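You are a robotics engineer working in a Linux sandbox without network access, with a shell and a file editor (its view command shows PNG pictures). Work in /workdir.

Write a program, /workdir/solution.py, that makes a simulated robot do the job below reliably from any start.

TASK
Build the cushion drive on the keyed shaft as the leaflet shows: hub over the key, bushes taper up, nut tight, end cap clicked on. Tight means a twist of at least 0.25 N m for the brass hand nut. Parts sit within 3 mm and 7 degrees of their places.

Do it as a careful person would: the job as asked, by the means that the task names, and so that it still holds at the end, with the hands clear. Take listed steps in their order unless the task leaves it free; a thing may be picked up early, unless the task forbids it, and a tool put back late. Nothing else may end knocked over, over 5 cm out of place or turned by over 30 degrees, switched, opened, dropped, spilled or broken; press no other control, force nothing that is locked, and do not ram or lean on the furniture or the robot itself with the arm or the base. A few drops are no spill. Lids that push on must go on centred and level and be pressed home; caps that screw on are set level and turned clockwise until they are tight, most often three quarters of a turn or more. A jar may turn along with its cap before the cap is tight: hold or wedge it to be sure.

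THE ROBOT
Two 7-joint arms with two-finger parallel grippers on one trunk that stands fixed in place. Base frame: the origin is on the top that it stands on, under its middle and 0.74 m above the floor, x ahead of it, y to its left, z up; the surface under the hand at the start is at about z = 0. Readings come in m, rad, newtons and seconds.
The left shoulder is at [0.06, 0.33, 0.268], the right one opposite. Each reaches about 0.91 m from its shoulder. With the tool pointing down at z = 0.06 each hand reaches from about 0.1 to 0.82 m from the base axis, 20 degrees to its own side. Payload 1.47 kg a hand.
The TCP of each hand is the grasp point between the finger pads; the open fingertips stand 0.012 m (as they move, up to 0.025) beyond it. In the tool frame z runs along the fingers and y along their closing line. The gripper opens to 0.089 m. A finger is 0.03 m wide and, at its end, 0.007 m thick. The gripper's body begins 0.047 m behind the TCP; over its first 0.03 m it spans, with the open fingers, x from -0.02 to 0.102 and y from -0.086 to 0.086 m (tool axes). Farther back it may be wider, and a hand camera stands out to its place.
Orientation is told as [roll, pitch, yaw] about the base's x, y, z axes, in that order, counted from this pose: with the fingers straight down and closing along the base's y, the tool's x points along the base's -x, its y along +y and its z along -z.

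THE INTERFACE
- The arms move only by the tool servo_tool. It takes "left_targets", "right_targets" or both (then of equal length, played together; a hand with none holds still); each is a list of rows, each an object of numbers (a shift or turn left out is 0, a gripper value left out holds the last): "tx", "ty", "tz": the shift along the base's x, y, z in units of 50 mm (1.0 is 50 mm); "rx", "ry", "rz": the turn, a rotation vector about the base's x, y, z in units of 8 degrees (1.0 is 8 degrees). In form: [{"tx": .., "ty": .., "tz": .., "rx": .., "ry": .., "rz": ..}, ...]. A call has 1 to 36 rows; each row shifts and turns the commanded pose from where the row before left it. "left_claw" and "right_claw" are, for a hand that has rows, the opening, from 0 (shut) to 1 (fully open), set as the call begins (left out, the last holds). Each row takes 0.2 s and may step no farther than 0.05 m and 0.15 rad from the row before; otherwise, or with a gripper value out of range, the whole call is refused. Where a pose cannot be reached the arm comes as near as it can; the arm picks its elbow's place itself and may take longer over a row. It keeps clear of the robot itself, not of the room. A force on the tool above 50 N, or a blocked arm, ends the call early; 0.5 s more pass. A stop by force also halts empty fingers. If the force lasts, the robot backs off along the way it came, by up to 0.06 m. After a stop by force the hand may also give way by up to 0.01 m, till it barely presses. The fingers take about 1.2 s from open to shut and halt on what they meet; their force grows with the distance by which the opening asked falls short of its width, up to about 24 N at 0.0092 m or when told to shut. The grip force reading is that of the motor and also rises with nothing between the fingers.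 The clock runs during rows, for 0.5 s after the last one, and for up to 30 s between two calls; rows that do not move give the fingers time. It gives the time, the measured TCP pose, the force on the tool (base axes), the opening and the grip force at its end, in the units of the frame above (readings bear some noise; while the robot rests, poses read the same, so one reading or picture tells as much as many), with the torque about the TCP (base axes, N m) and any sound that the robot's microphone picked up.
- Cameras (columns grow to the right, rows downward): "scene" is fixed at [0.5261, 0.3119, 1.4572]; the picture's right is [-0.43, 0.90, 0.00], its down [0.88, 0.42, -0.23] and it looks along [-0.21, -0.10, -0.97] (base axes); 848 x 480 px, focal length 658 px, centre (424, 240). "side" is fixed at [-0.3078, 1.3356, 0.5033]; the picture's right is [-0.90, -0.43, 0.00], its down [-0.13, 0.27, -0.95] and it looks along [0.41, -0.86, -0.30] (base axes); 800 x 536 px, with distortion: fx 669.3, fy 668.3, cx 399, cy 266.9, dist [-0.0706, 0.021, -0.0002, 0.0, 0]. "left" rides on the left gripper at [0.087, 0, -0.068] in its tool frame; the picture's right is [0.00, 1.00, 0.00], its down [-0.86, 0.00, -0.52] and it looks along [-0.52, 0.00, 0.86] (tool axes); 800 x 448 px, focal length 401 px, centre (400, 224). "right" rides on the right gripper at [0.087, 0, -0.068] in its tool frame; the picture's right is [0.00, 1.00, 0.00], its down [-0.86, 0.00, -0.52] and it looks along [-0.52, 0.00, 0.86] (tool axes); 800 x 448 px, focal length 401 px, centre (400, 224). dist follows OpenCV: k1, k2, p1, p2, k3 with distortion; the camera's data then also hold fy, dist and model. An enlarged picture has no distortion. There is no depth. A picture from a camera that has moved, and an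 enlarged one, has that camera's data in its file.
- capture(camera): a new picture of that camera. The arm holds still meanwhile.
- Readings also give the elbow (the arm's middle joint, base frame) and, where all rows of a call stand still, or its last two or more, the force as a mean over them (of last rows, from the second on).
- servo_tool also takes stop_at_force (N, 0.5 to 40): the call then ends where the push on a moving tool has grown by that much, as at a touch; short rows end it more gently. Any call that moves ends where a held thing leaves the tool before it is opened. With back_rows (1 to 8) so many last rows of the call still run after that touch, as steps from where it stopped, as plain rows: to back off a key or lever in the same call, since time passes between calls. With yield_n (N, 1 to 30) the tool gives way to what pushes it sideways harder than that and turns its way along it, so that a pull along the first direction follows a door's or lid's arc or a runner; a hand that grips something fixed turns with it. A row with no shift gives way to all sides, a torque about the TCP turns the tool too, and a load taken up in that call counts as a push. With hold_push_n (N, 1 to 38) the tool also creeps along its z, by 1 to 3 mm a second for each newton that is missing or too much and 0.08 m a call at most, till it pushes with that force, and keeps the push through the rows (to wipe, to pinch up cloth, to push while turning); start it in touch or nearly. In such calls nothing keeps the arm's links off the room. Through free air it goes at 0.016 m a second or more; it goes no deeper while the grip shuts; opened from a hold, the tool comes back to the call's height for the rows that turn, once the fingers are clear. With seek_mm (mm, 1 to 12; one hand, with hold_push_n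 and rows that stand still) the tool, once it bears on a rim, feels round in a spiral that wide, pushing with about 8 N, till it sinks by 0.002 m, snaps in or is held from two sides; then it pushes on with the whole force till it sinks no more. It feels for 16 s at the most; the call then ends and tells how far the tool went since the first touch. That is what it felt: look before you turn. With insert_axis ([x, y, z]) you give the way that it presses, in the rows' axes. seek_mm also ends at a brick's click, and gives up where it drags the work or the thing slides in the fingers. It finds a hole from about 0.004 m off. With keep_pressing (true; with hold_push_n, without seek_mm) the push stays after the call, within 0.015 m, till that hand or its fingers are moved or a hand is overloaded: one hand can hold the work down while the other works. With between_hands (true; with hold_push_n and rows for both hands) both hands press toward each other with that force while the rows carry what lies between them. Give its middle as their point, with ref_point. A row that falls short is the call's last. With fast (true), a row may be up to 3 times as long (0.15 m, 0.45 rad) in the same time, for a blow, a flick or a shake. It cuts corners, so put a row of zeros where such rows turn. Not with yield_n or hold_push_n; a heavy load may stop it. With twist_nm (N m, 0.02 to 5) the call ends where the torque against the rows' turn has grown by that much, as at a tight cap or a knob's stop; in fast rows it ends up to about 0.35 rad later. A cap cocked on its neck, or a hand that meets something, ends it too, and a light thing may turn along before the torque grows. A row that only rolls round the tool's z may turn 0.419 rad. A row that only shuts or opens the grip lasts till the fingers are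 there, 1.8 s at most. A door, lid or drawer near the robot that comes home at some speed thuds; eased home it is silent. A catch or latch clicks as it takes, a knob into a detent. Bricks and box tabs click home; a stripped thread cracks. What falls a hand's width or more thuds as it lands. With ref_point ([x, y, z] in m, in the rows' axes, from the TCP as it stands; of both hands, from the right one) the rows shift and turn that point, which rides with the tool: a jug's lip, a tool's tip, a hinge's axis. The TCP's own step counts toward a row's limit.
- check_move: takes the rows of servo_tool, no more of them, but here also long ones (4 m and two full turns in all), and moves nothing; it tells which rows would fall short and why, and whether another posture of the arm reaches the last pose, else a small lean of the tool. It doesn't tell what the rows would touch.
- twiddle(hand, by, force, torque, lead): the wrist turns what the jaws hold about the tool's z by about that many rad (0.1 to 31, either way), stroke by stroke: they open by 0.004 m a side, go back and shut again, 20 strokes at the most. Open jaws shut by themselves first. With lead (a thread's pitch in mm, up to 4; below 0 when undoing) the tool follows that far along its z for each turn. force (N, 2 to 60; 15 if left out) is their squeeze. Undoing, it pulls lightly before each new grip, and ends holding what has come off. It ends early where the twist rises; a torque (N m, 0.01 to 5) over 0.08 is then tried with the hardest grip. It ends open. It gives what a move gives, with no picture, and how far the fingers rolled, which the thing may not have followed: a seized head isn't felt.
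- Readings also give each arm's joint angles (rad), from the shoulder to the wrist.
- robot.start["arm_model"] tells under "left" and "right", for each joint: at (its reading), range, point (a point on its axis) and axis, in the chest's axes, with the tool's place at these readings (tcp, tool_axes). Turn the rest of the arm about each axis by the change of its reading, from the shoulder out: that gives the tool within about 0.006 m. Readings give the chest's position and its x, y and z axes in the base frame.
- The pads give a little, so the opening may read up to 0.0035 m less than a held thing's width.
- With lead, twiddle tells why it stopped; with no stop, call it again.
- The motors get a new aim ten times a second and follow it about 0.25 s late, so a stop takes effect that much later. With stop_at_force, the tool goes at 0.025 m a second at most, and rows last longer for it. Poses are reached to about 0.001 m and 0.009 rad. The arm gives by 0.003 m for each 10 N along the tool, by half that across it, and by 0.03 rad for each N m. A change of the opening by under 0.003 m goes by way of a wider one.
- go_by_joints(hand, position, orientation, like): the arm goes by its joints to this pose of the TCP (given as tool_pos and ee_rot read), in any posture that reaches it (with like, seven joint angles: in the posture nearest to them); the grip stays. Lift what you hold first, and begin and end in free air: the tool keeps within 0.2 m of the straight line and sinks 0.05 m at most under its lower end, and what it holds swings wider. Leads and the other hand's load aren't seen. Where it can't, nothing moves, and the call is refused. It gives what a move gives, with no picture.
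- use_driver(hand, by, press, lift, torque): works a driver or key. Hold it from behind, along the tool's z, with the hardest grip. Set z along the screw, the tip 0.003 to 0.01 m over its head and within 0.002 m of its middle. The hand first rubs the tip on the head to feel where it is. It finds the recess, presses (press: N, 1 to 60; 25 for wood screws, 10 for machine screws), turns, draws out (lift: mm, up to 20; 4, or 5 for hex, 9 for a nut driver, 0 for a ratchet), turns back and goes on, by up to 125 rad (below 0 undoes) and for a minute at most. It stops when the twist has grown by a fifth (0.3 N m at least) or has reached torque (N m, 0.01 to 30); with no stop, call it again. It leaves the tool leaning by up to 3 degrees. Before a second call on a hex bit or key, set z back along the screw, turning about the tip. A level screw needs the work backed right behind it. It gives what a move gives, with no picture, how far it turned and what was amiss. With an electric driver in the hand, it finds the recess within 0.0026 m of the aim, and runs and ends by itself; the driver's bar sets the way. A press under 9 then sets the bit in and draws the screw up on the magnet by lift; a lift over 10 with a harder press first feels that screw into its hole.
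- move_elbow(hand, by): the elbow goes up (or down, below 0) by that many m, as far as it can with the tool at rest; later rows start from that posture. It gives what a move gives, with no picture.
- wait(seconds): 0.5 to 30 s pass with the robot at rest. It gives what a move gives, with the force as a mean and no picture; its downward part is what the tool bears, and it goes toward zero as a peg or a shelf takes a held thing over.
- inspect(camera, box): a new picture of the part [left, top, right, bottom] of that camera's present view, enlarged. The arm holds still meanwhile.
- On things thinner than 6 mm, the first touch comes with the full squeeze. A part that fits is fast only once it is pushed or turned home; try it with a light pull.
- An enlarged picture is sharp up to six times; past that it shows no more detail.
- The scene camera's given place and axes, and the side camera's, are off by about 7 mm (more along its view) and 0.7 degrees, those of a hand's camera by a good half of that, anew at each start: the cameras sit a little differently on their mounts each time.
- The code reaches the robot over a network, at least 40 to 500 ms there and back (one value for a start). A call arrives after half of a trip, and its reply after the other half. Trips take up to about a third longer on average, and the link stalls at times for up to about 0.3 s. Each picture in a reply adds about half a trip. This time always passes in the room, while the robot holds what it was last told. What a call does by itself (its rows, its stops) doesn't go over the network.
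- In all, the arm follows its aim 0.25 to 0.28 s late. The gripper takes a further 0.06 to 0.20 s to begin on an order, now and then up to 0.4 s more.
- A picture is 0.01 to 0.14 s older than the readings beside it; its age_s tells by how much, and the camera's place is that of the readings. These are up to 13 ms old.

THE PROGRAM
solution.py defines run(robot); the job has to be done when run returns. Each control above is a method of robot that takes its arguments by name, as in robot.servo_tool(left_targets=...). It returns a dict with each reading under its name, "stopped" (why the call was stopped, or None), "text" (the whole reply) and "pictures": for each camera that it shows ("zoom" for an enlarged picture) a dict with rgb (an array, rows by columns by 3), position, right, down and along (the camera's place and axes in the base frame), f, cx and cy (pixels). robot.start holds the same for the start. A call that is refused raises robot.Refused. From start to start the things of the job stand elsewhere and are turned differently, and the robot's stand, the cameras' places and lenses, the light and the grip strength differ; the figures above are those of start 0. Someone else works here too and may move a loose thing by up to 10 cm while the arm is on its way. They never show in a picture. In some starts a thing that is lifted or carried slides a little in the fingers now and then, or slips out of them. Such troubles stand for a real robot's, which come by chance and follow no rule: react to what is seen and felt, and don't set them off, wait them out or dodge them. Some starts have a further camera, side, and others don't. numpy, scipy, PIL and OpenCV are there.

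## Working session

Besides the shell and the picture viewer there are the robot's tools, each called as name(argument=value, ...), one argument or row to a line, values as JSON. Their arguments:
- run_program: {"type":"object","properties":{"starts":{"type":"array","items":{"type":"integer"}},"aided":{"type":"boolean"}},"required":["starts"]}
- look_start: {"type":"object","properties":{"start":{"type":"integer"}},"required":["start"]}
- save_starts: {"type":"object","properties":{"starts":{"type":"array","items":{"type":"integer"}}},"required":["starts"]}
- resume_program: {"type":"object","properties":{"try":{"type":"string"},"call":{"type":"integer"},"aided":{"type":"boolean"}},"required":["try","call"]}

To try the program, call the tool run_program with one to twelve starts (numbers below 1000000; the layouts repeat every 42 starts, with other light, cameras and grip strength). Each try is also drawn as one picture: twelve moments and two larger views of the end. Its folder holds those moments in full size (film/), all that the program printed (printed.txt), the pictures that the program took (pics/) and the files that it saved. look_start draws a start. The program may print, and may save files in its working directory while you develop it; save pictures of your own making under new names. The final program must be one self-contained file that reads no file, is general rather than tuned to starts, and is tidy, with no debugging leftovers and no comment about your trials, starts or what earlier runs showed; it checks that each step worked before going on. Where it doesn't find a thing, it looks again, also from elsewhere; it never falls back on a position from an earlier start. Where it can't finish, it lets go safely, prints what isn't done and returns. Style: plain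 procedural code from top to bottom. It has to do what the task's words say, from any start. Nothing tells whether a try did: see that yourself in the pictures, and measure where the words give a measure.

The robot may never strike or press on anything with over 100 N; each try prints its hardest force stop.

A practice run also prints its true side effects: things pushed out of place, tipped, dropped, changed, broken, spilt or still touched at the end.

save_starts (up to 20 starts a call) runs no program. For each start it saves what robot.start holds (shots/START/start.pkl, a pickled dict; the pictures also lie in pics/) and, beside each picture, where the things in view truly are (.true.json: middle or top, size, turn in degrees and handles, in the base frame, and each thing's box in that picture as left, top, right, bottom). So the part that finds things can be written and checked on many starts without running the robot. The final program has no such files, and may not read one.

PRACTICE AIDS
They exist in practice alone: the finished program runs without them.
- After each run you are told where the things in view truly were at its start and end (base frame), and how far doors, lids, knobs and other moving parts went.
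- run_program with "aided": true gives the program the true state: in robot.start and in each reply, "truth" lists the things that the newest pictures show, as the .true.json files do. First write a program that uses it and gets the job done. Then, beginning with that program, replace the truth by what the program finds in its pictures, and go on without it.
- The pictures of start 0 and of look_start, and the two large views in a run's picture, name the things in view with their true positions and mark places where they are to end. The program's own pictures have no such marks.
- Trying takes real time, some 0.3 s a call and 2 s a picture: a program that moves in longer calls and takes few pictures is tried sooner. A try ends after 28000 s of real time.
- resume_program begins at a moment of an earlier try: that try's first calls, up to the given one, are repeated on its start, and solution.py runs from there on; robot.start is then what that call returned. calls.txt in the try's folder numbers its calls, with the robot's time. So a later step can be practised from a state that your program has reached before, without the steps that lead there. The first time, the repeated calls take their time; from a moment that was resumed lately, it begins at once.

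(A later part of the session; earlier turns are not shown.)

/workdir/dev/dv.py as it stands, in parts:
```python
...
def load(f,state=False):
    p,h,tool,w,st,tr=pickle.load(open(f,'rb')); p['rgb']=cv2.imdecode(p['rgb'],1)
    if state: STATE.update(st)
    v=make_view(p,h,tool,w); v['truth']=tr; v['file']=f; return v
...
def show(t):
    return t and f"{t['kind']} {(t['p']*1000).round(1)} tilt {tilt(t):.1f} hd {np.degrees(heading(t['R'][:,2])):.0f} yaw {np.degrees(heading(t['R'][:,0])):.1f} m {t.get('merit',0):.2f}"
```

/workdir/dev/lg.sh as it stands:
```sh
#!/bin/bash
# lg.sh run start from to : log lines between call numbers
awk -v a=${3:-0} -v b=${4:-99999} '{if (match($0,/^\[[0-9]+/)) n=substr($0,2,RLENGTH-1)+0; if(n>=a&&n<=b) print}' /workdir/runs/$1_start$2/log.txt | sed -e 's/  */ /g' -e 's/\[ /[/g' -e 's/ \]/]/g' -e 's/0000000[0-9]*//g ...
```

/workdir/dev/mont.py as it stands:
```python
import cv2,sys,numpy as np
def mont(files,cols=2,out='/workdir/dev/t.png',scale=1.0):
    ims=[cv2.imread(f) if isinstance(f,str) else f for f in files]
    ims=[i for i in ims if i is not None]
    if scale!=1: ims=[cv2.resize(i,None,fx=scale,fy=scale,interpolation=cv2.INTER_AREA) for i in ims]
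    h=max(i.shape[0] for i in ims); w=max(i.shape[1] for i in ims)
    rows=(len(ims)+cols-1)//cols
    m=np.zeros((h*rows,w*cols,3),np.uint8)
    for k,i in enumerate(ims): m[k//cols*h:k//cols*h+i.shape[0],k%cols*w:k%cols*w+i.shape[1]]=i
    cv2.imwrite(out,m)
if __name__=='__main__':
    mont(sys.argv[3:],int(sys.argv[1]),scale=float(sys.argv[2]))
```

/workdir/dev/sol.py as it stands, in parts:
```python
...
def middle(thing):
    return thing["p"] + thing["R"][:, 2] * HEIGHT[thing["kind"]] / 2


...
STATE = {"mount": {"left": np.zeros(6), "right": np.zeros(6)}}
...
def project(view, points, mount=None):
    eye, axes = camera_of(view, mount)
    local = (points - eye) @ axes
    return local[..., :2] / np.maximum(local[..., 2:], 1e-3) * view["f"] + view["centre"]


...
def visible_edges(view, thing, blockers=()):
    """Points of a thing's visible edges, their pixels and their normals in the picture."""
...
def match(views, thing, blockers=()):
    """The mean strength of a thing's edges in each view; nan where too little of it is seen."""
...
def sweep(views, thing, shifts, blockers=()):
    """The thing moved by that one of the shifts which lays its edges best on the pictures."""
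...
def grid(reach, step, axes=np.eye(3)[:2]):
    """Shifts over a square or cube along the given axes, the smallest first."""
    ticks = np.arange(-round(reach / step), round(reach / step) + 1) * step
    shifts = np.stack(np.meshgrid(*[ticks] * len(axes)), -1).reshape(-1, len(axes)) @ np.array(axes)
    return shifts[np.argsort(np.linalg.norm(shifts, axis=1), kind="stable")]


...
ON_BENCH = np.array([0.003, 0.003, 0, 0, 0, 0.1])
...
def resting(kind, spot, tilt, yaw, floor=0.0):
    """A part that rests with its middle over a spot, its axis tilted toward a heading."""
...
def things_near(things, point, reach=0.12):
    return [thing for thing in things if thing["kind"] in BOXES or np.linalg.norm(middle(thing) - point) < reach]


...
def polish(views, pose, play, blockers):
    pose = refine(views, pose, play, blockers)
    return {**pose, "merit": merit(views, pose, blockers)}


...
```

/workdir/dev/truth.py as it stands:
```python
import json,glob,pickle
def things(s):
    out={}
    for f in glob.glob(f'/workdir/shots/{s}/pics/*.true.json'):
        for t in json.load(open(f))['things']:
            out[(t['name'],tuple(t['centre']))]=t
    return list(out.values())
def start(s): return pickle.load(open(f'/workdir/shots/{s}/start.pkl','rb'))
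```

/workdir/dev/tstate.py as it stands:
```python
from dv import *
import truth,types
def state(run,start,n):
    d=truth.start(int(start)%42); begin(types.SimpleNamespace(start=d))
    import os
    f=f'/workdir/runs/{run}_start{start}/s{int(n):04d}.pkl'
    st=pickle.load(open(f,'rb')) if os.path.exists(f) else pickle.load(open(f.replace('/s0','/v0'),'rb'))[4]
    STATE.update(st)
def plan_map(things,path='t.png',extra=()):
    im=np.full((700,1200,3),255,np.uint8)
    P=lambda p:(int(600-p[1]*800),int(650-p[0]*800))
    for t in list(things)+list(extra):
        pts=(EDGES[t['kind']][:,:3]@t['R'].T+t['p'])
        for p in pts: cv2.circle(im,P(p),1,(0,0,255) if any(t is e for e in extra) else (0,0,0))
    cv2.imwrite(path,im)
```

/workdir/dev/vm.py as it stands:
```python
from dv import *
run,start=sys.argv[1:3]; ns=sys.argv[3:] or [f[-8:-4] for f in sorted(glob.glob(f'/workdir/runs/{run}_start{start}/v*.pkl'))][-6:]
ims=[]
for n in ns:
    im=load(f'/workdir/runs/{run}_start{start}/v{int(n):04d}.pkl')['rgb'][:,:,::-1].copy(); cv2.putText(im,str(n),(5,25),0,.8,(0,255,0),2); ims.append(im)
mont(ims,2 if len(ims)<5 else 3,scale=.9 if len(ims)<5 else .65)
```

```bash
cd /workdir/dev; python3 odd.py 027 90 | head -90
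```

```text
== 90 seeks {'pin': 2, 'bush': 8, 'nut': 1, 'cap': 88}
   bush [408 651] <measure_held> False shift(tool) [-2.08 -0.09 3.77] turn [0. -4.7 -0.1] bush [302.1 38.8 80.3] t 4.6 hd 104 yaw 30.5 m 0.36 | tr [-0.9 1.3 1.2] t 6 yaw 122.0
   bush [436 700] <measure_held> False shift(tool) [-2.07 0.05 3.12] turn [0.1 -5.7 -0.2] bush [334. 18. 80.7] t 5.7 hd 32 yaw 20.0 m 0.48 | tr [1.1 0.4 0.8] t 6 yaw 148.0
   bush [458 730] <check_seated> True bush [336.5 19.2 39.5] t 0.0 hd 121 yaw -0.0 m 0.44 | tr [-0.5 2.8 1.] t 0 yaw 133.0
   cap [586 1058] REFUSED go_by_joints it found no way there; nothing moved
   cap [586 1058] gbj right [0.06 -0.77 0.42] SHORT err [238.9 771. -209.2] [4. 4. 2514.] F [0.5 -0.7 -1.] w 0.0538
   cap [600 1088] servo_tool stopped: stopped in row 19 (left hand): the held thing left the tool []
   cap [600 1088] move left [0.3 0. 0.172] SHORT err [22.6 181.8 -95.3] [-4. 2. 726.] F [-0.1 0.2 -0.2] w 0.0 {'speed': 0.15}
   cap [613 1104] <find_again> ['cap [368.8 270.3 0.] t 0.0 hd -68 yaw 0.0 m 0.77']
   cap [632 1163] <insert> False off seat [-0.4 1.1 7.8]
   cap [636 1169] <measure_held> False shift(tool) [3.07 -0.03 -3.24] turn [0. 1.3 0.] cap [300.8 0. 142.4] t 1.1 hd 151 yaw -47.9 m 0.44 None
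   cap [646 1213] <insert> False off seat [-1.8 -0.2 11.2]
   cap [655 1255] <insert> False off seat [-1.8 0.3 11.5]
   cap [665 1299] <insert> False off seat [-1.7 -0.1 11.2]
   cap [672 1309] <insert> False off seat [0.2 -0.4 3.3]
   cap [681 1322] <insert> False off seat [0.4 0.6 3.4]
   cap [690 1334] <insert> False off seat [0.7 -1. 3.3]
   cap [719 1403] <insert> False off seat [-1.5 0.2 11.1]
   cap [729 1446] <insert> False off seat [-1.3 -0.6 10.8]
   cap [740 1489] <insert> False off seat [-1.4 -0. 11.]
   cap [751 1532] <insert> False off seat [-1.2 -0.3 10.8]
   cap [762 1575] <insert> False off seat [-1.3 -0.8 10.9]
   cap [794 1644] <insert> False off seat [-0. 0.4 10.3]
   cap [805 1687] <insert> False off seat [-0.4 1.5 10.4]
   cap [815 1729] <insert> False off seat [-0.2 0.3 10.1]
   cap [824 1770] <insert> False off seat [-0.2 0.4 10.4]
   cap [835 1814] <insert> False off seat [-0.1 0.5 10.3]
   cap [864 1880] <insert> False off seat [-1.8 -0. 10.9]
   cap [875 1924] <insert> False off seat [-1.1 -0. 11.]
   cap [886 1968] <insert> False off seat [-0.1 0.3 10.8]
   cap [897 2012] <insert> False off seat [-1.4 0.5 10.7]
   cap [908 2056] <insert> False off seat [-1.6 -0.7 10.6]
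   cap [938 2126] <insert> False off seat [-0.1 1.7 10.8]
   cap [949 2169] <insert> False off seat [-0.3 0.4 10.7]
   cap [960 2211] <insert> False off seat [-0.2 0.6 10.6]
   cap [971 2254] <insert> False off seat [-0.3 0.4 10.8]
   cap [982 2298] <insert> False off seat [0. 0.3 10.5]
   cap [991 2310] <insert> False off seat [-0.2 -0.2 3.1]
   cap [1022 2378] <insert> False off seat [-0.9 0.6 11.]
   cap [1033 2421] <insert> False off seat [-0.9 0. 11.]
   cap [1042 2462] <insert> False off seat [-1.2 0.2 11.]
   cap [1053 2505] <insert> False off seat [-1.8 -1.2 10.8]
   cap [1064 2548] <insert> False off seat [-2.2 -1. 10.8]
   cap [1096 2618] <insert> False off seat [-0.6 0.9 10.4]
   cap [1107 2662] <insert> False off seat [0.3 1.1 10.4]
   cap [1117 2704] <insert> False off seat [-0.1 1.5 10.3]
   cap [1128 2747] <insert> False off seat [0.2 1.1 10.4]
   cap [1136 2788] <insert> False off seat [0.3 3. 10.2]
   cap [1166 2858] <insert> False off seat [-1.3 -1.5 7.5]
   cap [1176 2900] <insert> False off seat [-1.1 0.5 10.5]
   cap [1187 2944] <insert> False off seat [-0.5 1. 10.]
   cap [1198 2987] <insert> False off seat [-0.3 -1. 10.1]
   cap [1209 3031] <insert> False off seat [-0.8 1. 10.1]
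   cap [1240 3100] <insert> False off seat [-0.2 0.9 10.1]
   cap [1251 3143] <insert> False off seat [-1.3 1.4 10.]
   cap [1262 3185] <insert> False off seat [0.6 1.3 9.9]
   cap [1273 3229] <insert> False off seat [-0.5 0.9 9.9]
   cap [1284 3273] <insert> False off seat [0.5 1.4 9.8]
```

```bash
cd /workdir/dev; W=230 ./lg.sh 027 92 520 595
```

```text
[520 981] move left [0.304 0.254 0.167] ok err [1.1 0.3 1.4] [-8. -2. 0.] F [0.4 -0.1 -0.3] w 0.0317 {'speed': 0.05} 
[521 983] move left [0.304 0.254 0.133] ok err [1.1 1.2 0.4] [-4. -7. -1.] F [-0.4 -0.5 -1.3] w 0.0317 {'saf': 7} 
[522 984] move left [0.303 0.253 0.132] ok err [0.5 0.6 0.7] [-4. -7. -1.] F [0.8 -0.6 -0.6] w 0.0317 {'saf': 7} 
[523 986] move left [0.303 0.254 0.132] ok err [1. 0.5 0.6] [-4. -7. -1.] F [-0.2 0.2 -0.4] w 0.0317 {'saf': 7} 
[524 986] move left [0.303 0.254 0.132] ok err [1.4 0.3 0.1] [-4. -7. -1.] F [0. 0.6 0.1] w 0.0317 {'saf': 7} 
[525 988] move left [0.303 0.254 0.112] ok err [1. -0.2 1.9] [-4. -7. -1.] F [-0.2 0.2 1.6] w 0.0317 {'saf': 8} 
[525 988] <insert 0.0s> True off seat [-0.1 -0.6 -1.2]
[526 990] move left [0.304 0.254 0.114] ok err [1.2 -0.4 1.5] [-8. -3. -1.] F [0. 0.3 -0.6] w 0.0518 {'width': np.float64(0.0518)} 
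[527 992] move left [0.304 0.254 0.189] ok err [1.3 0.9 0.4] [-9. -5. 2.] F [0.2 0. 0.8] w 0.0518 {'speed': 0.1} 
[529 993] look left
[529 993] <check_seated 0.2s> True spacer [301. 250.7 82.2] tilt 0.0 hd 8 yaw 0.0 m 0.60 None
[529 993] CHECKPOINT nut
[529 993] <choose_plan 6.6s> nut left cost 3.01 open 0.053 lean 30 pick [0.4048 0.2842 0.0328] to nut [440. 240. 0.] tilt 0.0 hd 0 yaw 0.0 m 0.00
[530 1001] move left [0.305 0.255 0.21] ok err [0.1 0.6 -0.6] [-5. -9. -0.] F [0. 0.6 0.8] w 0.0518 Mz 0.01
[531 1003] gbj left [0.419 0.316 0.21] ok err [0.7 -0.4 -0.2] [-1. 1. 2.] F [-0.7 -0.3 -1.] w 0.0518 Mz 0.01
[532 1005] move left [0.419 0.316 0.093] ok err [-2.3 -0.9 2.4] [1. -2. -0.] F [-0.1 -0.2 0.3] w 0.0532 {'width': 0.0532} Mz 0.01
[534 1007] look left
[534 1007] <inspect_part 0.3s> True nut [404.3 282.8 -0.] tilt 0.0 hd -127 yaw -0.0 m 0.72 moved [0.9 2. -0.] None
[536 1009] move left [0.41 0.295 0.05] ok err [-0.8 -0.2 1.] [1. -2. -0.] F [0.2 -1.1 0.8] w 0.0532 {'speed': 0.1} Mz -0.02
[537 1011] move left [0.406 0.286 0.033] ok err [-2.9 -0.4 1.5] [1. -1. 1.] F [-0.2 0.1 -0.2] w 0.0526 {'saf': 7} Mz 0.02
[538 1012] move left [0.409 0.287 0.031] ok err [-1.2 -0.2 1.5] [1. -1. -1.] F [-0.3 0.4 -0.1] w 0.0533 {'saf': 7} Mz 0.01
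[539 1013] move left [0.407 0.286 0.031] ok err [-1. 0.6 1.2] [2. -3. 2.] F [-0.1 -0.5 -0.3] w 0.0533 {'saf': 7} Mz -0.05
[540 1015] move left [0.407 0.286 0.031] ok err [-1.2 0.4 1.1] [1. -2. -0.] F [-0.1 0. 0.1] w 0.0389 {'width': 0} Mz -0.02
[541 1016] move left [0.414 0.305 0.079] ok err [-1.4 0.6 0.4] [1. -2. 2.] F [0.6 0.5 -0.5] w 0.0352 {'speed': 0.1} Mz 0.01
[541 1016] <plan_put 0.1s> lean 30 seat [0.28 0.08 0.]
[542 1018] servo_tool stopped: stopped in row 1 (left hand): the held thing left the tool []
[542 1018] move left [0.283 0.077 0.06] SHORT err [129.3 228.2 19.5] [-2. -0. 1953.] F [-0.5 -0.7 0.] w 0.0 {'speed': 0.15} Mz 0.03
[543 1021] move left [0.412 0.305 0.08] ok err [-0.1 0. 0.] [-0. -0. 1.] F [0.1 -0.1 -0.6] w 0.0589 {'width': np.float64(0.0592)} Mz 0.01
[544 1022] move left [0.412 0.305 0.155] ok err [-1.1 -0.3 0.6] [1. -2. 1.] F [-0.3 -0.4 -0.4] w 0.0589 {'speed': 0.1} Mz -0.04
[545 1024] move left [0.411 0.305 0.21] ok err [0.3 0.8 0.2] [-0. 0. -0.] F [0. -0.3 0.7] w 0.0589 Mz 0.02
[546 1026] gbj left [0.409 0.321 0.221] ok err [0. 0.5 0.2] [2. 2. 0.] F [-0.1 -0.1 -0.2] w 0.0589 Mz 0.01
[547 1027] move left [0.409 0.321 0.221] ok err [0.3 -0.5 -0.1] [2. 2. -2.] F [-0.5 0.8 0.3] w 0.0888 {'width': 0.089} Mz -0.02
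[549 1029] look left
[550 1032] gbj left [0.4 0.302 0.241] ok err [0.3 0.3 0.6] [2. -4. -1.] F [0.1 0. -0.5] w 0.0888 Mz 0.01
[552 1034] look left
[553 1037] gbj left [0.406 0.282 0.221] ok err [0.1 -0.4 -0.] [-1. -2. -2.] F [0. -0.1 -0.3] w 0.0888 Mz 0.03
[555 1038] look left
[555 1038] <find_again 1.5s> ['nut [426.2 251.4 -0.] tilt 0.0 hd 85 yaw 0.0 m 0.70']
[555 1038] CHECKPOINT nut
[555 1038] <choose_plan 0.1s> nut left cost 0.43 open 0.053 lean 0 pick [0.4262 0.2514 0.0285] to drive
[556 1042] gbj left [0.426 0.251 0.21] ok err [0.8 0. 1.] [2. 2. -3.] F [-0.2 0. 0.6] w 0.0888 Mz -0.01
[557 1043] move left [0.426 0.251 0.098] ok err [0.4 1. -2.8] [-2. 2. 4.] F [0.5 -0.3 0.] w 0.0528 {'width': 0.0532} Mz 0.03
[559 1045] look left
[559 1045] <inspect_part 0.2s> True nut [426.4 249. -0.] tilt 0.0 hd 132 yaw 0.0 m 0.40 moved [0.1 -2.3 -0.] None
[561 1047] move left [0.426 0.249 0.048] ok err [-1.5 1.1 -1.3] [-3. -2. 4.] F [0.4 -0.1 0.1] w 0.0528 {'speed': 0.1} Mz 0.01
[562 1049] move left [0.426 0.249 0.028] ok err [-2.2 1.2 -0.9] [-3. -2. 4.] F [0.5 0.7 -0.4] w 0.0528 {'saf': 7} Mz -0.02
[563 1050] move left [0.429 0.248 0.029] ok err [-1.3 1. -0.4] [-3. -2. 4.] F [-0.3 0.4 0.] w 0.0528 {'saf': 7} Mz -0.04
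[564 1052] move left [0.429 0.248 0.029] ok err [-1.8 1.2 -0.6] [-2. -0. 4.] F [0.4 -0.8 -0.5] w 0.0385 {'width': 0} Mz -0.01
[565 1053] move left [0.426 0.249 0.08] ok err [-3.1 -0. -0.1] [-2. 1. 4.] F [-0.6 0.1 -1.8] w 0.0385 {'speed': 0.1} Mz 0.00
[565 1053] <plan_put 0.1s> lean 0 seat [0.3004 0.2503 0.107]
[566 1058] move left [0.3 0.25 0.171] ok err [-1.3 0.8 -0.9] [-5. -2. 1.] F [0.1 0.7 -1.6] w 0.0385 {'speed': 0.15} Mz 0.01
[568 1060] look left
[568 1060] <measure_held 0.2s> True shift(tool) [-1.18 -0.34 -0.] turn [-0. 0. -0.] nut [300. 252.1 141.7] tilt 0.4 hd 129 yaw -3.0 m 0.27 None
[568 1060] <measure_seat 0.0s> moved [0. 0. 0.]
[569 1062] move left [0.3 0.249 0.161] ok err [-0.9 0.7 -0.5] [-5. -4. -0.] F [-0.3 -0.1 -1.] w 0.0385 {'saf': 7} Mz 0.01
[570 1063] move left [0.301 0.249 0.161] ok err [-1.6 0.3 -0.3] [-5. -4. -0.] F [-0.4 0.4 -1.2] w 0.0385 {'saf': 7} Mz 0.02
[571 1064] move left [0.302 0.249 0.161] ok err [-1.4 0.1 0.2] [-5. -4. -0.] F [0.1 0. -0.9] w 0.0385 {'saf': 7} Mz -0.02
[572 1065] servo_tool stopped: stopped in row 1 (left hand): the force on the tool changed by as much as was asked []
[572 1065] move left [0.302 0.249 0.133] SHORT err [-1.4 -0.1 23.7] [-3. -3. 1.] F [0.4 -0.8 -0.9] w 0.0385 {'saf': 8} Mz 0.00
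[573 1069] servo_tool stopped: stopped in row 1 (left hand): it sank and bears again, or is held from two sides [('the left tool went since the first touch', [0.0003, -0.001, -0.029])]
[573 1069] move left [0.3 0.249 0.156] SHORT err [0.3 -0.8 -29.5] [-3. 6. 1.] F [-1.4 -0.4 0.4] w 0.0385 {'hold_push_n': 12, 'seek_mm': 2, 'insert_axis': [0, 0, -1]} Mz -0.01
[573 1069] <insert 0.0s> True off seat [0.4 -1.2 -9.]
[574 1070] move left [0.3 0.248 0.127] ok err [0. 0. -0.1] [0. 0. 0.] F [-0.4 -0.3 -0.3] w 0.0591 {'width': np.float64(0.0592)} Mz -0.01
[575 1072] move left [0.3 0.248 0.202] ok err [0.4 0.1 0.1] [0. -1. 0.] F [-0.6 0.5 -0.2] w 0.0591 {'speed': 0.1} Mz -0.02
[577 1073] look left
[577 1073] <check_seated 0.2s> True nut [300.3 250.3 107.] tilt 0.0 hd 77 yaw 0.0 m 0.33 None
[578 1075] move left [0.301 0.248 0.21] ok err [1. 0.5 -0.9] [0. 0. 2.] F [0.1 -0.4 -0.4] w 0.0591 Mz -0.01
[579 1078] gbj left [0.3 0.25 0.21] ok err [0.5 -0.2 -0.] [-4. -1. -3.] F [-0.6 -0.4 -0.3] w 0.0591 Mz 0.01
[580 1079] move left [0.3 0.25 0.182] ok err [-1.8 -0.3 1.5] [4. 1. 6.] F [0.2 1.2 -0.2] w 0.0548 {'width': 0.054} Mz 0.00
[582 1081] look left
[582 1081] <measure_height 0.1s> nut 95.0
[583 1084] move left [0.3 0.25 0.124] ok err [0.2 0.5 -0.1] [5. 2. 6.] F [-0.3 -0.6 -0.8] w 0.0548 {'saf': 7} Mz 0.00
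[584 1151] twiddle {'hand': 'left', 'by': 22, 'torque': 0.35, 'lead': 1.5} None
[584 1151] twiddle stopped: [('fingers rolled', 19.373), ('strokes', 7)]
[585 1153] move left [0.3 0.25 0.21] ok err [0.4 -0.2 0.3] [-2. -2. 0.] F [-0.4 0.1 1.] w 0.0596 Mz 0.01
[586 1157] gbj left [0.3 0.25 0.21] ok err [-0.1 -0.3 0.5] [2. -3. 0.] F [1.2 0.1 0.3] w 0.0596 Mz 0.00
[587 1159] move left [0.3 0.25 0.182] ok err [-0. 0.1 -0.1] [-3. 5. -2.] F [0.6 0.5 0.2] w 0.0533 {'width': 0.054} Mz -0.02
[589 1160] look left
[589 1160] <measure_height 0.1s> nut 93.0
[590 1164] move left [0.3 0.25 0.122] ok err [0.2 -0.7 0.4] [-3. 5. -2.] F [0.2 -0.1 0.6] w 0.0533 {'saf': 7} Mz -0.03
[591 1165] move left [0.3 0.251 0.122] ok err [-0. -0.7 -0.] [-3. 5. -2.] F [0.7 -1. -0.3] w 0.0533 {'saf': 7} Mz -0.01
[592 1232] twiddle {'hand': 'left', 'by': 22, 'torque': 0.35, 'lead': 1.5} None
[592 1232] twiddle stopped: [('fingers rolled', 19.373), ('strokes', 7)]
[593 1233] move left [0.299 0.251 0.21] ok err [-1.4 0.9 0.4] [-5. -3. 0.] F [0.1 0.6 -0.3] w 0.0589 Mz 0.02
[594 1238] gbj left [0.3 0.25 0.21] ok err [0. 0.3 0.3] [-2. -5. -2.] F [0.2 -0.6 0.2] w 0.0589 Mz -0.01
[595 1239] move left [0.3 0.25 0.182] ok err [0.9 -0.2 -0.3] [4. 6. -2.] F [0.3 -0.5 0.] w 0.0546 {'width': 0.054} Mz -0.01
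```

```bash
cd /workdir/dev; W=260 ./lg.sh 027 90 608 700
```

```text
[608 1099] gbj left [0.313 0.187 0.242] ok err [0.2 0.6 -0.] [3. 2. -4.] F [-0.1 1.5 -1.5] w 0.0886 
[610 1100] look left
[611 1103] gbj left [0.309 0.166 0.221] ok err [-0.3 0.4 -0.1] [-1. -2. -2.] F [0.5 0.1 -0.4] w 0.0886 
[613 1104] look left
[613 1104] <find_again 1.6s> ['cap [368.8 270.3 0.] tilt 0.0 hd -68 yaw 0.0 m 0.77']
[613 1104] CHECKPOINT cap
[613 1104] <choose_plan 0.2s> cap left cost 0.72 open 0.033 lean 0 pick [0.3688 0.2703 0.0292] to drive
[614 1109] gbj left [0.369 0.27 0.21] ok err [0.1 0.5 0.3] [2. 5. 4.] F [0.1 -0.6 0.] w 0.0886 
[615 1110] move left [0.369 0.27 0.099] ok err [-0. -0.1 -1.3] [-1. -5. -2.] F [-0.3 0.2 0.3] w 0.033 {'width': 0.033} 
[617 1111] look left
[617 1111] <inspect_part 0.2s> True cap [367.2 268.8 0.] tilt 0.0 hd -94 yaw 0.0 m 0.72 moved [-1.6 -1.5 0.] None
[619 1112] move left [0.367 0.269 0.049] ok err [-0.1 -0.1 -0.9] [-2. -5. -3.] F [0.6 -0.1 0.2] w 0.0325 {'speed': 0.1} 
[620 1114] move left [0.367 0.269 0.029] ok err [0.2 -0.3 -1.3] [-2. -7. -3.] F [1.3 -0.4 0.4] w 0.0329 {'saf': 7} 
[621 1115] move left [0.367 0.269 0.029] ok err [0.3 -0.3 -1.1] [-2. -7. -3.] F [-0.2 0.1 0.5] w 0.0184 {'width': 0} 
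[622 1117] move left [0.367 0.269 0.081] ok err [-0. -0.7 -0.5] [-2. -7. -3.] F [-0.7 0. -0.8] w 0.0184 {'speed': 0.1} 
[622 1117] <plan_put 0.1s> lean 0 seat [0.2996 0.0002 0.12]
[623 1123] move left [0.3 0. 0.17] ok err [-0.2 -0.1 -0.2] [-3. -3. -1.] F [0.7 -0.1 0.7] w 0.0184 {'speed': 0.15} 
[625 1124] look left
[625 1124] <measure_held 0.2s> True shift(tool) [-1.67 0.36 -0.] turn [-0. 0. -0.] cap [298.2 1.3 141.9] tilt 0.2 hd 135 yaw -48.9 m 0.36 None
[625 1124] <measure_seat 0.0s> moved [0. 0. 0.]
[626 1126] move left [0.301 -0.001 0.16] ok err [-1. 0.6 -1.2] [-3. -3. 0.] F [0.2 -0.3 -0.3] w 0.0184 {'saf': 7} 
[627 1126] move left [0.302 -0.001 0.161] ok err [-0.1 0.3 -1.] [-3. -3. 0.] F [0.4 0.3 -0.2] w 0.0184 {'saf': 7} 
[628 1127] move left [0.301 -0.001 0.161] ok err [-0.1 -0.4 -1.2] [-3. -3. 0.] F [-0.4 -0.2 0.2] w 0.0184 {'saf': 7} 
[629 1128] move left [0.301 -0. 0.161] ok err [-0.7 -0.3 -0.4] [-3. -3. 0.] F [0.6 0.8 -0.8] w 0.0184 {'saf': 7} 
[630 1129] servo_tool stopped: stopped in row 1 (left hand): the force on the tool changed by as much as was asked []
[630 1129] move left [0.301 -0. 0.145] SHORT err [-0.2 -0.8 10.7] [-3. -3. 0.] F [-0.3 0.3 0.5] w 0.0184 {'saf': 8} 
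[631 1146] servo_tool stopped: [('the left tool went since the first touch', [-0.0019, 0.0013, 0.0])]
[631 1146] move left [0.301 -0.001 0.156] ok err [-1.8 1.1 -0.2] [-14. -6. -23.] F [-0.6 -1.3 6.3] w 0.0184 {'hold_push_n': 12, 'seek_mm': 2, 'insert_axis': [0, 0, -1]} 
[632 1163] servo_tool stopped: [('the left tool went since the first touch', [0.0013, 0.0004, -0.0001])]
[632 1163] move left [0.299 -0. 0.154] ok err [1.3 0.5 1.8] [6. 6. 8.] F [-3.3 -0.7 9.3] w 0.0184 {'hold_push_n': 12, 'seek_mm': 4, 'insert_axis': [0, 0, -1]} 
[632 1163] <insert 0.0s> False off seat [-0.4 1.1 7.8]
[633 1164] move left [0.3 0. 0.17] ok err [-1.4 1.6 -2.5] [6. -1. 9.] F [-0.4 -0.6 -0.4] w 0.0184 {'speed': 0.05} 
[633 1164] <plan_put 0.1s> lean 0 seat [0.2996 0.0002 0.12]
[634 1168] move left [0.301 -0.001 0.171] ok err [-1.1 1.9 -3.3] [7. 0. 18.] F [-0.5 0.1 -0.6] w 0.0184 {'speed': 0.15} 
[636 1169] look left
[636 1169] <measure_held 0.2s> False shift(tool) [3.07 -0.03 -3.24] turn [0. 1.3 0.] cap [300.8 0. 142.4] tilt 1.1 hd 151 yaw -47.9 m 0.44 None
[636 1169] <plan_put 0.1s> lean 1 seat [0.2996 0.0002 0.12]
[637 1173] move left [0.299 0.001 0.167] ok err [-0.8 1.2 -2.4] [0. -1. 16.] F [-0.3 0.2 0.] w 0.0184 {'speed': 0.15} 
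[639 1174] look left
[639 1174] <measure_held 0.2s> True shift(tool) [-0.15 0.18 -0.] turn [0. -0. -0.] cap [298.6 1.4 139.9] tilt 0.1 hd -154 yaw -48.0 m 0.52 None
[639 1174] <measure_seat 0.0s> moved [0. 0. 0.]
[640 1175] move left [0.3 0.001 0.157] ok err [-1. 0.9 -0.5] [7. 3. 10.] F [-0.2 1.1 2.8] w 0.0184 {'saf': 7} 
[641 1176] move left [0.301 -0. 0.157] ok err [-1.2 1.3 -0.9] [7. 3. 10.] F [-1.5 1.5 4.] w 0.0184 {'saf': 7} 
[642 1177] move left [0.301 -0. 0.158] ok err [-1.4 1.8 -1.2] [4. 1. 10.] F [1.2 -1.6 1.5] w 0.0184 {'saf': 7} 
[643 1178] move left [0.301 -0.001 0.158] ok err [-1.7 2.4 -1.4] [6. 2. 10.] F [-0.7 -0.4 2.] w 0.0184 {'saf': 7} 
[644 1179] servo_tool stopped: stopped in row 1 (left hand): the force on the tool changed by as much as was asked []
[644 1179] move left [0.301 -0.001 0.143] SHORT err [-1.4 1.9 13.3] [6. 2. 9.] F [0.2 -0.7 2.2] w 0.0184 {'saf': 8} 
[645 1196] servo_tool stopped: [('the left tool went since the first touch', [-0.0021, 0.0006, 0.0])]
[645 1196] move left [0.3 0.001 0.156] ok err [-1.9 0. -0.4] [-10. -11. -18.] F [-0.2 -3.5 8.] w 0.0184 {'hold_push_n': 12, 'seek_mm': 2, 'insert_axis': [0, 0, -1]} 
[646 1213] servo_tool stopped: [('the left tool went since the first touch', [-0.0002, -0.0004, 0.0])]
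[646 1213] move left [0.298 0.002 0.154] ok err [-0.1 -0.7 2.4] [5. 1. 16.] F [0.1 -1.3 7.6] w 0.0184 {'hold_push_n': 12, 'seek_mm': 4, 'insert_axis': [0, 0, -1]} 
[646 1213] <insert 0.0s> False off seat [-1.8 -0.2 11.2]
[647 1214] move left [0.299 0.001 0.167] ok err [-0.7 2.9 -3.4] [6. 12. 9.] F [-1.2 0. 0.4] w 0.0184 {'speed': 0.05} 
[647 1214] <plan_put 0.1s> lean 1 seat [0.2996 0.0002 0.12]
[648 1217] move left [0.3 0.001 0.167] ok err [-0.7 1. -2.9] [6. 6. 4.] F [-0.4 0.6 -0.3] w 0.0184 {'speed': 0.15} 
[650 1218] look left
[650 1218] <measure_held 0.2s> True shift(tool) [0.39 0.07 0.] turn [0. -0. -0.] cap [299. 1. 139.5] tilt 0.5 hd -45 yaw -48.7 m 0.53 None
[650 1218] <measure_seat 0.0s> moved [0. 0. 0.]
[651 1220] move left [0.299 0.001 0.157] ok err [-0.2 0.7 -0.6] [5. 5. 0.] F [-0.2 1.2 5.2] w 0.0184 {'saf': 7} 
[652 1220] move left [0.3 0. 0.157] ok err [-0.3 0.6 -1.] [5. 5. 0.] F [-0.2 1.4 4.3] w 0.0184 {'saf': 7} 
[653 1221] servo_tool stopped: stopped in row 1 (left hand): the force on the tool changed by as much as was asked []
[653 1221] move left [0.3 0. 0.143] SHORT err [-0.3 0.4 13.8] [3. 3. 0.] F [0.9 -1.7 1.7] w 0.0184 {'saf': 8} 
[654 1239] servo_tool stopped: [('the left tool went since the first touch', [-0.0014, 0.0006, -0.0001])]
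[654 1239] move left [0.299 0.001 0.157] ok err [-1.5 0.5 -0.2] [-13. 0. -19.] F [-0.2 -3.4 7.8] w 0.0184 {'hold_push_n': 12, 'seek_mm': 2, 'insert_axis': [0, 0, -1]} 
[655 1255] servo_tool stopped: [('the left tool went since the first touch', [-0.0003, 0.0, 0.0])]
[655 1255] move left [0.298 0.002 0.154] ok err [-0.3 -0.2 2.3] [8. -2. 20.] F [-0.8 -1.6 6.8] w 0.0184 {'hold_push_n': 12, 'seek_mm': 4, 'insert_axis': [0, 0, -1]} 
[655 1255] <insert 0.0s> False off seat [-1.8 0.3 11.5]
[656 1256] move left [0.3 0.001 0.167] ok err [0.6 1.4 -3.9] [6. 6. 6.] F [0.1 -0.7 -1.4] w 0.0184 {'speed': 0.05} 
[656 1256] <plan_put 0.1s> lean 1 seat [0.2996 0.0002 0.12]
[657 1260] move left [0.299 0.001 0.167] ok err [-0.1 1.8 -2.4] [5. 5. 6.] F [1.4 -0.4 0.1] w 0.0184 {'speed': 0.15} 
[659 1262] look left
[659 1262] <measure_held 0.2s> True shift(tool) [-0.11 -0.08 -0.] turn [0. -0. -0.] cap [299.3 2.2 140.] tilt 0.4 hd -45 yaw -48.5 m 0.51 None
[659 1262] <measure_seat 0.0s> moved [0. 0. 0.]
[660 1263] move left [0.299 0.001 0.157] ok err [-0.2 0.6 -0.7] [4. 4. -1.] F [0.8 0.5 3.7] w 0.0184 {'saf': 7} 
[661 1264] move left [0.3 0. 0.157] ok err [-0.3 1. -1.2] [5. 5. -1.] F [-0.3 1.3 2.5] w 0.0184 {'saf': 7} 
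[662 1264] move left [0.3 0. 0.158] ok err [-0.4 1.3 -1.8] [4. 4. 0.] F [-0.3 -0.5 2.6] w 0.0184 {'saf': 7} 
[663 1266] servo_tool stopped: stopped in row 1 (left hand): the force on the tool changed by as much as was asked []
[663 1266] move left [0.3 0. 0.144] SHORT err [-0.4 0.9 12.8] [5. 5. -1.] F [-0.1 -0.6 2.7] w 0.0184 {'saf': 8} 
[664 1283] servo_tool stopped: [('the left tool went since the first touch', [-0.0016, 0.0001, 0.0])]
[664 1283] move left [0.299 0.001 0.156] ok err [-1.6 0. -0.4] [-8. -5. -17.] F [-0.7 -2.5 8.7] w 0.0184 {'hold_push_n': 12, 'seek_mm': 2, 'insert_axis': [0, 0, -1]} 
[665 1299] servo_tool stopped: [('the left tool went since the first touch', [-0.0002, -0.0001, 0.0])]
[665 1299] move left [0.298 0.001 0.153] ok err [-0.2 -0.3 2.6] [4. 1. 18.] F [-1.7 -2.1 8.] w 0.0184 {'hold_push_n': 12, 'seek_mm': 4, 'insert_axis': [0, 0, -1]} 
[665 1299] <insert 0.0s> False off seat [-1.7 -0.1 11.2]
[666 1300] move left [0.299 0.001 0.167] ok err [0.1 2.1 -1.5] [8. 5. 7.] F [0.5 -0.2 -0.3] w 0.0184 {'speed': 0.05} 
[666 1300] <plan_put 0.1s> lean 1 seat [0.32 0.14 0.]
[667 1304] move left [0.319 0.141 0.053] ok err [-0.9 2. -3.1] [5. 8. 7.] F [-0.4 0.1 -0.4] w 0.0184 {'speed': 0.15} 
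[669 1305] look left
[669 1305] <measure_held 0.2s> True shift(tool) [-0.24 -0.15 -0.] turn [0. 0. -0.] cap [318.7 142.3 25.1] tilt 0.6 hd -30 yaw -33.6 m 0.46 None
[669 1305] <measure_seat 0.0s> moved [0. 0. 0.]
[670 1307] move left [0.32 0.141 0.036] ok err [0.2 2.1 -2.9] [5. 8. 0.] F [0.6 -0.4 -0.4] w 0.0184 {'saf': 7} 
[671 1308] move left [0.32 0.138 0.039] ok err [0.1 2.1 -2.4] [5. 8. 0.] F [0.5 -0.3 -0.2] w 0.0184 {'saf': 7} 
[672 1309] servo_tool stopped: stopped in row 1 (left hand): the force on the tool changed by as much as was asked []
[672 1309] move left [0.32 0.138 0.024] SHORT err [0.4 1.7 3.9] [5. 8. 2.] F [0.8 -0.4 0.5] w 0.0184 {'saf': 8} 
[672 1309] <insert 0.0s> False off seat [0.2 -0.4 3.3]
[673 1310] move left [0.319 0.141 0.053] ok err [-0.4 0.4 0.] [-2. -0. 3.] F [-0.3 0. 0.4] w 0.0184 {'speed': 0.05} 
[673 1310] <plan_put 0.1s> lean 1 seat [0.16 0. 0.]
[674 1316] move left [0.16 0.001 0.053] ok err [-1.5 1.5 -0.1] [0. 1. 3.] F [0.5 -0.6 0.5] w 0.0184 {'speed': 0.15} 
[676 1317] look left
[676 1317] <measure_held 0.2s> True shift(tool) [0.17 0.2 -0.] turn [-0. -0. 0.] cap [158.8 1. 28.3] tilt 0.1 hd -18 yaw -78.6 m 0.43 None
[676 1317] <measure_seat 0.0s> moved [0. 0. 0.]
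[677 1319] move left [0.16 0.001 0.036] ok err [-1.4 0.5 0.2] [0. 1. 0.] F [0.2 -0.3 1.1] w 0.0184 {'saf': 7} 
[678 1320] move left [0.162 0. 0.036] ok err [-0.5 -0.1 -0.5] [0. 1. 0.] F [0.3 -0.3 0.4] w 0.0184 {'saf': 7} 
[679 1320] move left [0.161 0.001 0.037] ok err [-0.9 0.1 0.1] [0. 1. 0.] F [-0.8 -0.5 -0.8] w 0.0184 {'saf': 7} 
[680 1321] move left [0.161 0.001 0.036] ok err [-0.3 1. -0.3] [0. 1. 0.] F [-0.1 0. -0.1] w 0.0184 {'saf': 7} 
[681 1322] servo_tool stopped: stopped in row 1 (left hand): the force on the tool changed by as much as was asked []
[681 1322] move left [0.161 0.001 0.022] SHORT err [-0.5 0.7 6.2] [0. 1. 0.] F [0.3 -0.3 1.4] w 0.0184 {'saf': 8} 
[681 1322] <insert 0.0s> False off seat [0.4 0.6 3.4]
[682 1324] move left [0.16 0.001 0.053] ok err [-0.1 -0.9 -0.1] [0. 1. 5.] F [0.3 0.2 1.1] w 0.0184 {'speed': 0.05} 
[682 1324] <plan_put 0.2s> lean 1 seat [0.16 0. 0.]
[683 1328] move left [0.16 0.001 0.053] ok err [-0.9 -0.8 -0.2] [-4. 1. 5.] F [-0.3 0.5 0.2] w 0.0184 {'speed': 0.15} 
[685 1329] look left
[685 1329] <measure_held 0.2s> True shift(tool) [-0.07 0.12 -0.] turn [-0. 0. 0.] cap [159.2 -1. 28.1] tilt 0.2 hd 76 yaw -78.6 m 0.43 None
[685 1329] <measure_seat 0.0s> moved [0. 0. 0.]
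[686 1331] move left [0.16 0.001 0.036] ok err [-0.8 0.4 0.5] [-4. 1. 2.] F [-0.1 0.6 0.2] w 0.0184 {'saf': 7} 
[687 1332] move left [0.161 0.001 0.036] ok err [-0.6 0. -0.2] [-4. 0. -0.] F [0.4 0.2 -0.7] w 0.0184 {'saf': 7} 
[688 1332] move left [0.161 0.001 0.037] ok err [-0.9 0.6 -0.2] [-4. 0. -0.] F [-0.6 -0.2 0.9] w 0.0184 {'saf': 7} 
[689 1333] move left [0.161 0. 0.037] ok err [-0.3 -0.2 -0.2] [-4. 1. 2.] F [1.6 0.1 0.6] w 0.0184 {'saf': 7} 
[690 1334] servo_tool stopped: stopped in row 1 (left hand): the force on the tool changed by as much as was asked []
[690 1334] move left [0.161 0. 0.022] SHORT err [-0.2 -0.4 6.2] [-5. -1. 2.] F [0.9 -0.2 1.3] w 0.0184 {'saf': 8} 
[690 1334] <insert 0.0s> False off seat [0.7 -1. 3.3]
[691 1336] move left [0.16 0.001 0.053] ok err [-1.1 -0.2 -0.5] [2. 5. -4.] F [-0.5 -0.1 1.] w 0.0184 {'speed': 0.05} 
[691 1336] <plan_put 0.2s> lean 1 seat [0.16 0. 0.]
[692 1340] move left [0.16 0.001 0.053] ok err [-0.8 0.6 1.] [2. 5. -4.] F [-0.8 0. -0.1] w 0.0184 {'speed': 0.15} 
[694 1341] look left
[694 1341] <measure_held 0.1s> True shift(tool) [0.54 -0.02 0.] turn [0. 0. -0.] cap [159.3 0.1 29.3] tilt 0.3 hd -28 yaw -79.1 m 0.42 None
[694 1341] <measure_seat 0.0s> moved [0. 0. 0.]
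[695 1343] move left [0.16 0.001 0.036] ok err [-0.8 0.4 0.2] [2. 6. 0.] F [-0.4 -0.7 -0.5] w 0.0184 {'saf': 7} 
[696 1343] move left [0.161 0.001 0.036] ok err [-0. 0.4 0.2] [2. 5. -0.] F [0.7 0.6 -0.6] w 0.0184 {'saf': 7} 
[697 1344] move left [0.16 0.001 0.036] ok err [0.5 0.6 0.2] [2. 5. -0.] F [-0.2 0.3 0.] w 0.0184 {'saf': 7} 
[698 1345] move left [0.16 0.001 0.036] ok err [-0.6 -0.1 0.3] [2. 5. -0.] F [0.2 -0.1 0.2] w 0.0184 {'saf': 7} 
[699 1346] servo_tool stopped: stopped in row 1 (left hand): the force on the tool changed by as much as was asked []
[699 1346] move left [0.16 0.001 0.022] SHORT err [0.2 0.1 6.2] [2. 5. -0.] F [0.6 0.3 0.9] w 0.0184 {'saf': 8} 
[699 1346] <insert 0.0s> True off seat [-0.3 -0.5 2.9]
[700 1348] move left [0.16 0.001 0.028] ok err [-0.1 0.1 -0.1] [0. 0. 0.] F [-0.5 -0.2 0.2] w 0.0386 {'width': np.float64(0.039)} 
```

```bash
cd /workdir/dev; python3 vm.py 027 92 534 555 559 568 577 582; cp t.png t1.png; python3 vm.py 027 90 613 617 625 636 639 669
```

```text
(no output)
```

View /workdir/dev/t1.png

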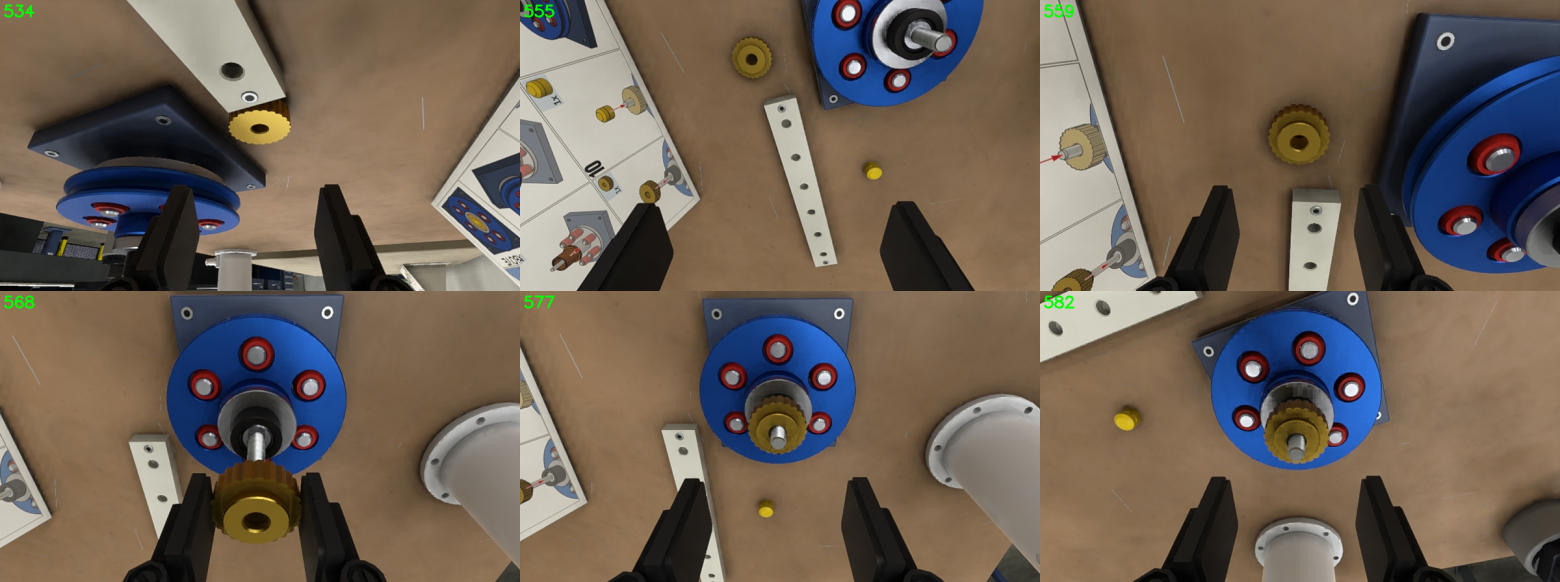

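View /workdir/dev/t.png

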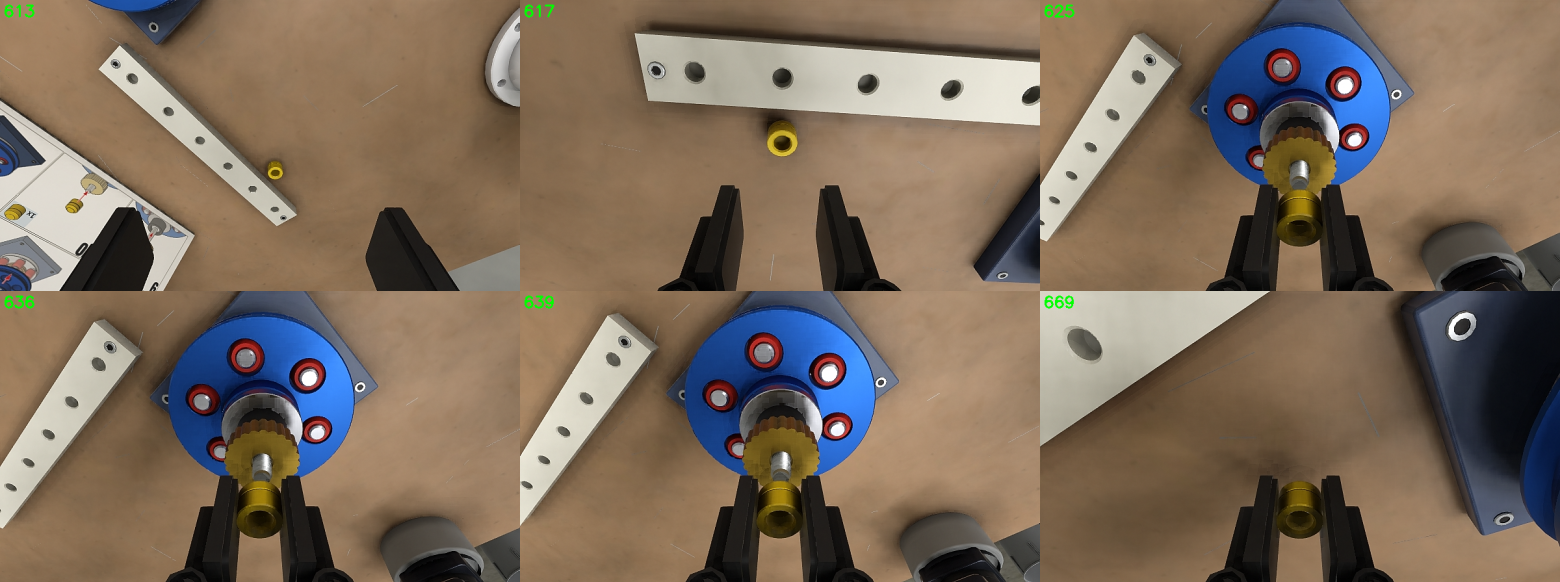

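```bash
cd /workdir/dev; cat dv.py; cat > tflip.py <<'E'
from tstate import *
def both(views,kind,spot,things):
    blockers=things_near(things,spot); out=[]
    for t in (0,np.pi):
        pose=resting(kind,spot,t,0,0)
        pose=polish(views,sweep(views,pose,grid(.007,.001),blockers),ON_BENCH,blockers)
        out.append(pose)
    return out
def V(run,start,ns): return [load(f'/workdir/runs/{run}_start{start}/v{n:04d}.pkl') for n in ns]
ims=[]
for run,start,ns,kind,spot in (('027',92,(549,552,555),'nut',(.4262,.2514,0)),('027',92,(559,),'nut',(.4262,.2514,0)),('027',90,(607,610,613),'cap',(.3688,.2703,0)),('027',90,(617,),'cap',(.3672,.2688,0))):
    state(run,start,ns[-1]); vs=V(run,start,ns); things=[t for t in STATE['things'] if t['kind']!=kind]
    for p in both(vs,kind,np.array(spot),things):
        print(start,ns,show(p),match(vs,p))
        for v in vs[-1:]:
            c=project(v,middle(p)).astype(int); im=v['rgb'][:,:,::-1]; k=5
            im=cv2.resize(im[c[1]-45:c[1]+45,c[0]-45:c[0]+45],None,fx=k,fy=k,interpolation=cv2.INTER_CUBIC).copy()
            for q in visible_edges(v,p)[1]: cv2.circle(im,tuple(((q-c+45+.5)*k).astype(int)),1,(255,0,255),-1)
            ims.append(im)
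mont(ims,4,scale=.85)
E
python3 tflip.py
```

```text
import sys; sys.path.insert(0,'/workdir/dev')
import pickle,numpy as np,cv2,time,glob
from sol import *
import sol
from mont import mont
np.set_printoptions(precision=4,suppress=True,linewidth=170)
def oldview(pic,r,h):
    return make_view(pic,h,(np.array(r[h+'_tool_pos']),Rotation.from_euler('xyz',r[h+'_ee_rot']).as_matrix()@np.diag([-1.,1,-1])),r[h+'_width'])
def draw(view,things,k=1,crop=None,blockers=()):
    im=view['rgb'][:,:,::-1].copy(); o=np.zeros(2)
    if crop is not None:
        c=project(view,middle(things[0]) if things[0]['kind'] in HEIGHT else things[0]['p']); o=np.round(c-crop).astype(int)
        im=cv2.warpAffine(im,np.float32([[1,0,-o[0]],[0,1,-o[1]]]),(2*crop,2*crop))
    im=cv2.resize(im,None,fx=k,fy=k,interpolation=cv2.INTER_CUBIC)
    for t in things:
        _,px,_=visible_edges(view,t,blockers)
        for u in (px-o+.5)*k-.5: cv2.circle(im,tuple(np.round(u*8).astype(int).tolist()),6 if k>1 else 3,(0,255,0),-1,cv2.LINE_AA,3)
    return im
def load(f,state=False):
    p,h,tool,w,st,tr=pickle.load(open(f,'rb')); p['rgb']=cv2.imdecode(p['rgb'],1)
    if state: STATE.update(st)
    v=make_view(p,h,tool,w); v['truth']=tr; v['file']=f; return v
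NAME={'small steel hub':'hub','drive pin':'pin','red rubber bush':'bush','bronze bearing sleeve':'sleeve','blue pulley':'pulley','thick steel washer':'washer'}
def tilt(t): return np.degrees(np.arccos(np.clip(t['R'][2,2],-1,1)))
def show(t):
    return t and f"{t['kind']} {(t['p']*1000).round(1)} tilt {tilt(t):.1f} hd {np.degrees(heading(t['R'][:,2])):.0f} yaw {np.degrees(heading(t['R'][:,0])):.1f} m {t.get('merit',0):.2f}"
92 (549, 552, 555) nut [426.2 251.4  -0. ] tilt 0.0 hd 76 yaw 0.0 m 0.70 [0.6039 0.7926 0.574 ]
92 (549, 552, 555) nut [426.2 251.3  18. ] tilt 180.0 hd -102 yaw 180.0 m 0.64 [0.6291 0.6554 0.4919]
92 (559,) nut [426.3 249.1  -0. ] tilt 0.0 hd -132 yaw 0.0 m 0.41 [0.4063]
92 (559,) nut [426.1 250.7  18. ] tilt 180.0 hd 140 yaw 180.0 m 0.40 [0.401]
90 (607, 610, 613) cap [368.8 269.8   0. ] tilt 0.0 hd -95 yaw -0.0 m 0.76 [   nan 0.8214 0.6897]
90 (607, 610, 613) cap [368.8 269.3  16.7] tilt 180.0 hd 127 yaw -180.0 m 0.79 [   nan 0.7836 0.7953]
90 (617,) cap [367.2 268.8   0. ] tilt 0.0 hd -139 yaw 0.0 m 0.72 [0.7151]
90 (617,) cap [369.1 269.   16.7] tilt 180.0 hd 107 yaw 180.0 m 0.76 [0.7588]
```

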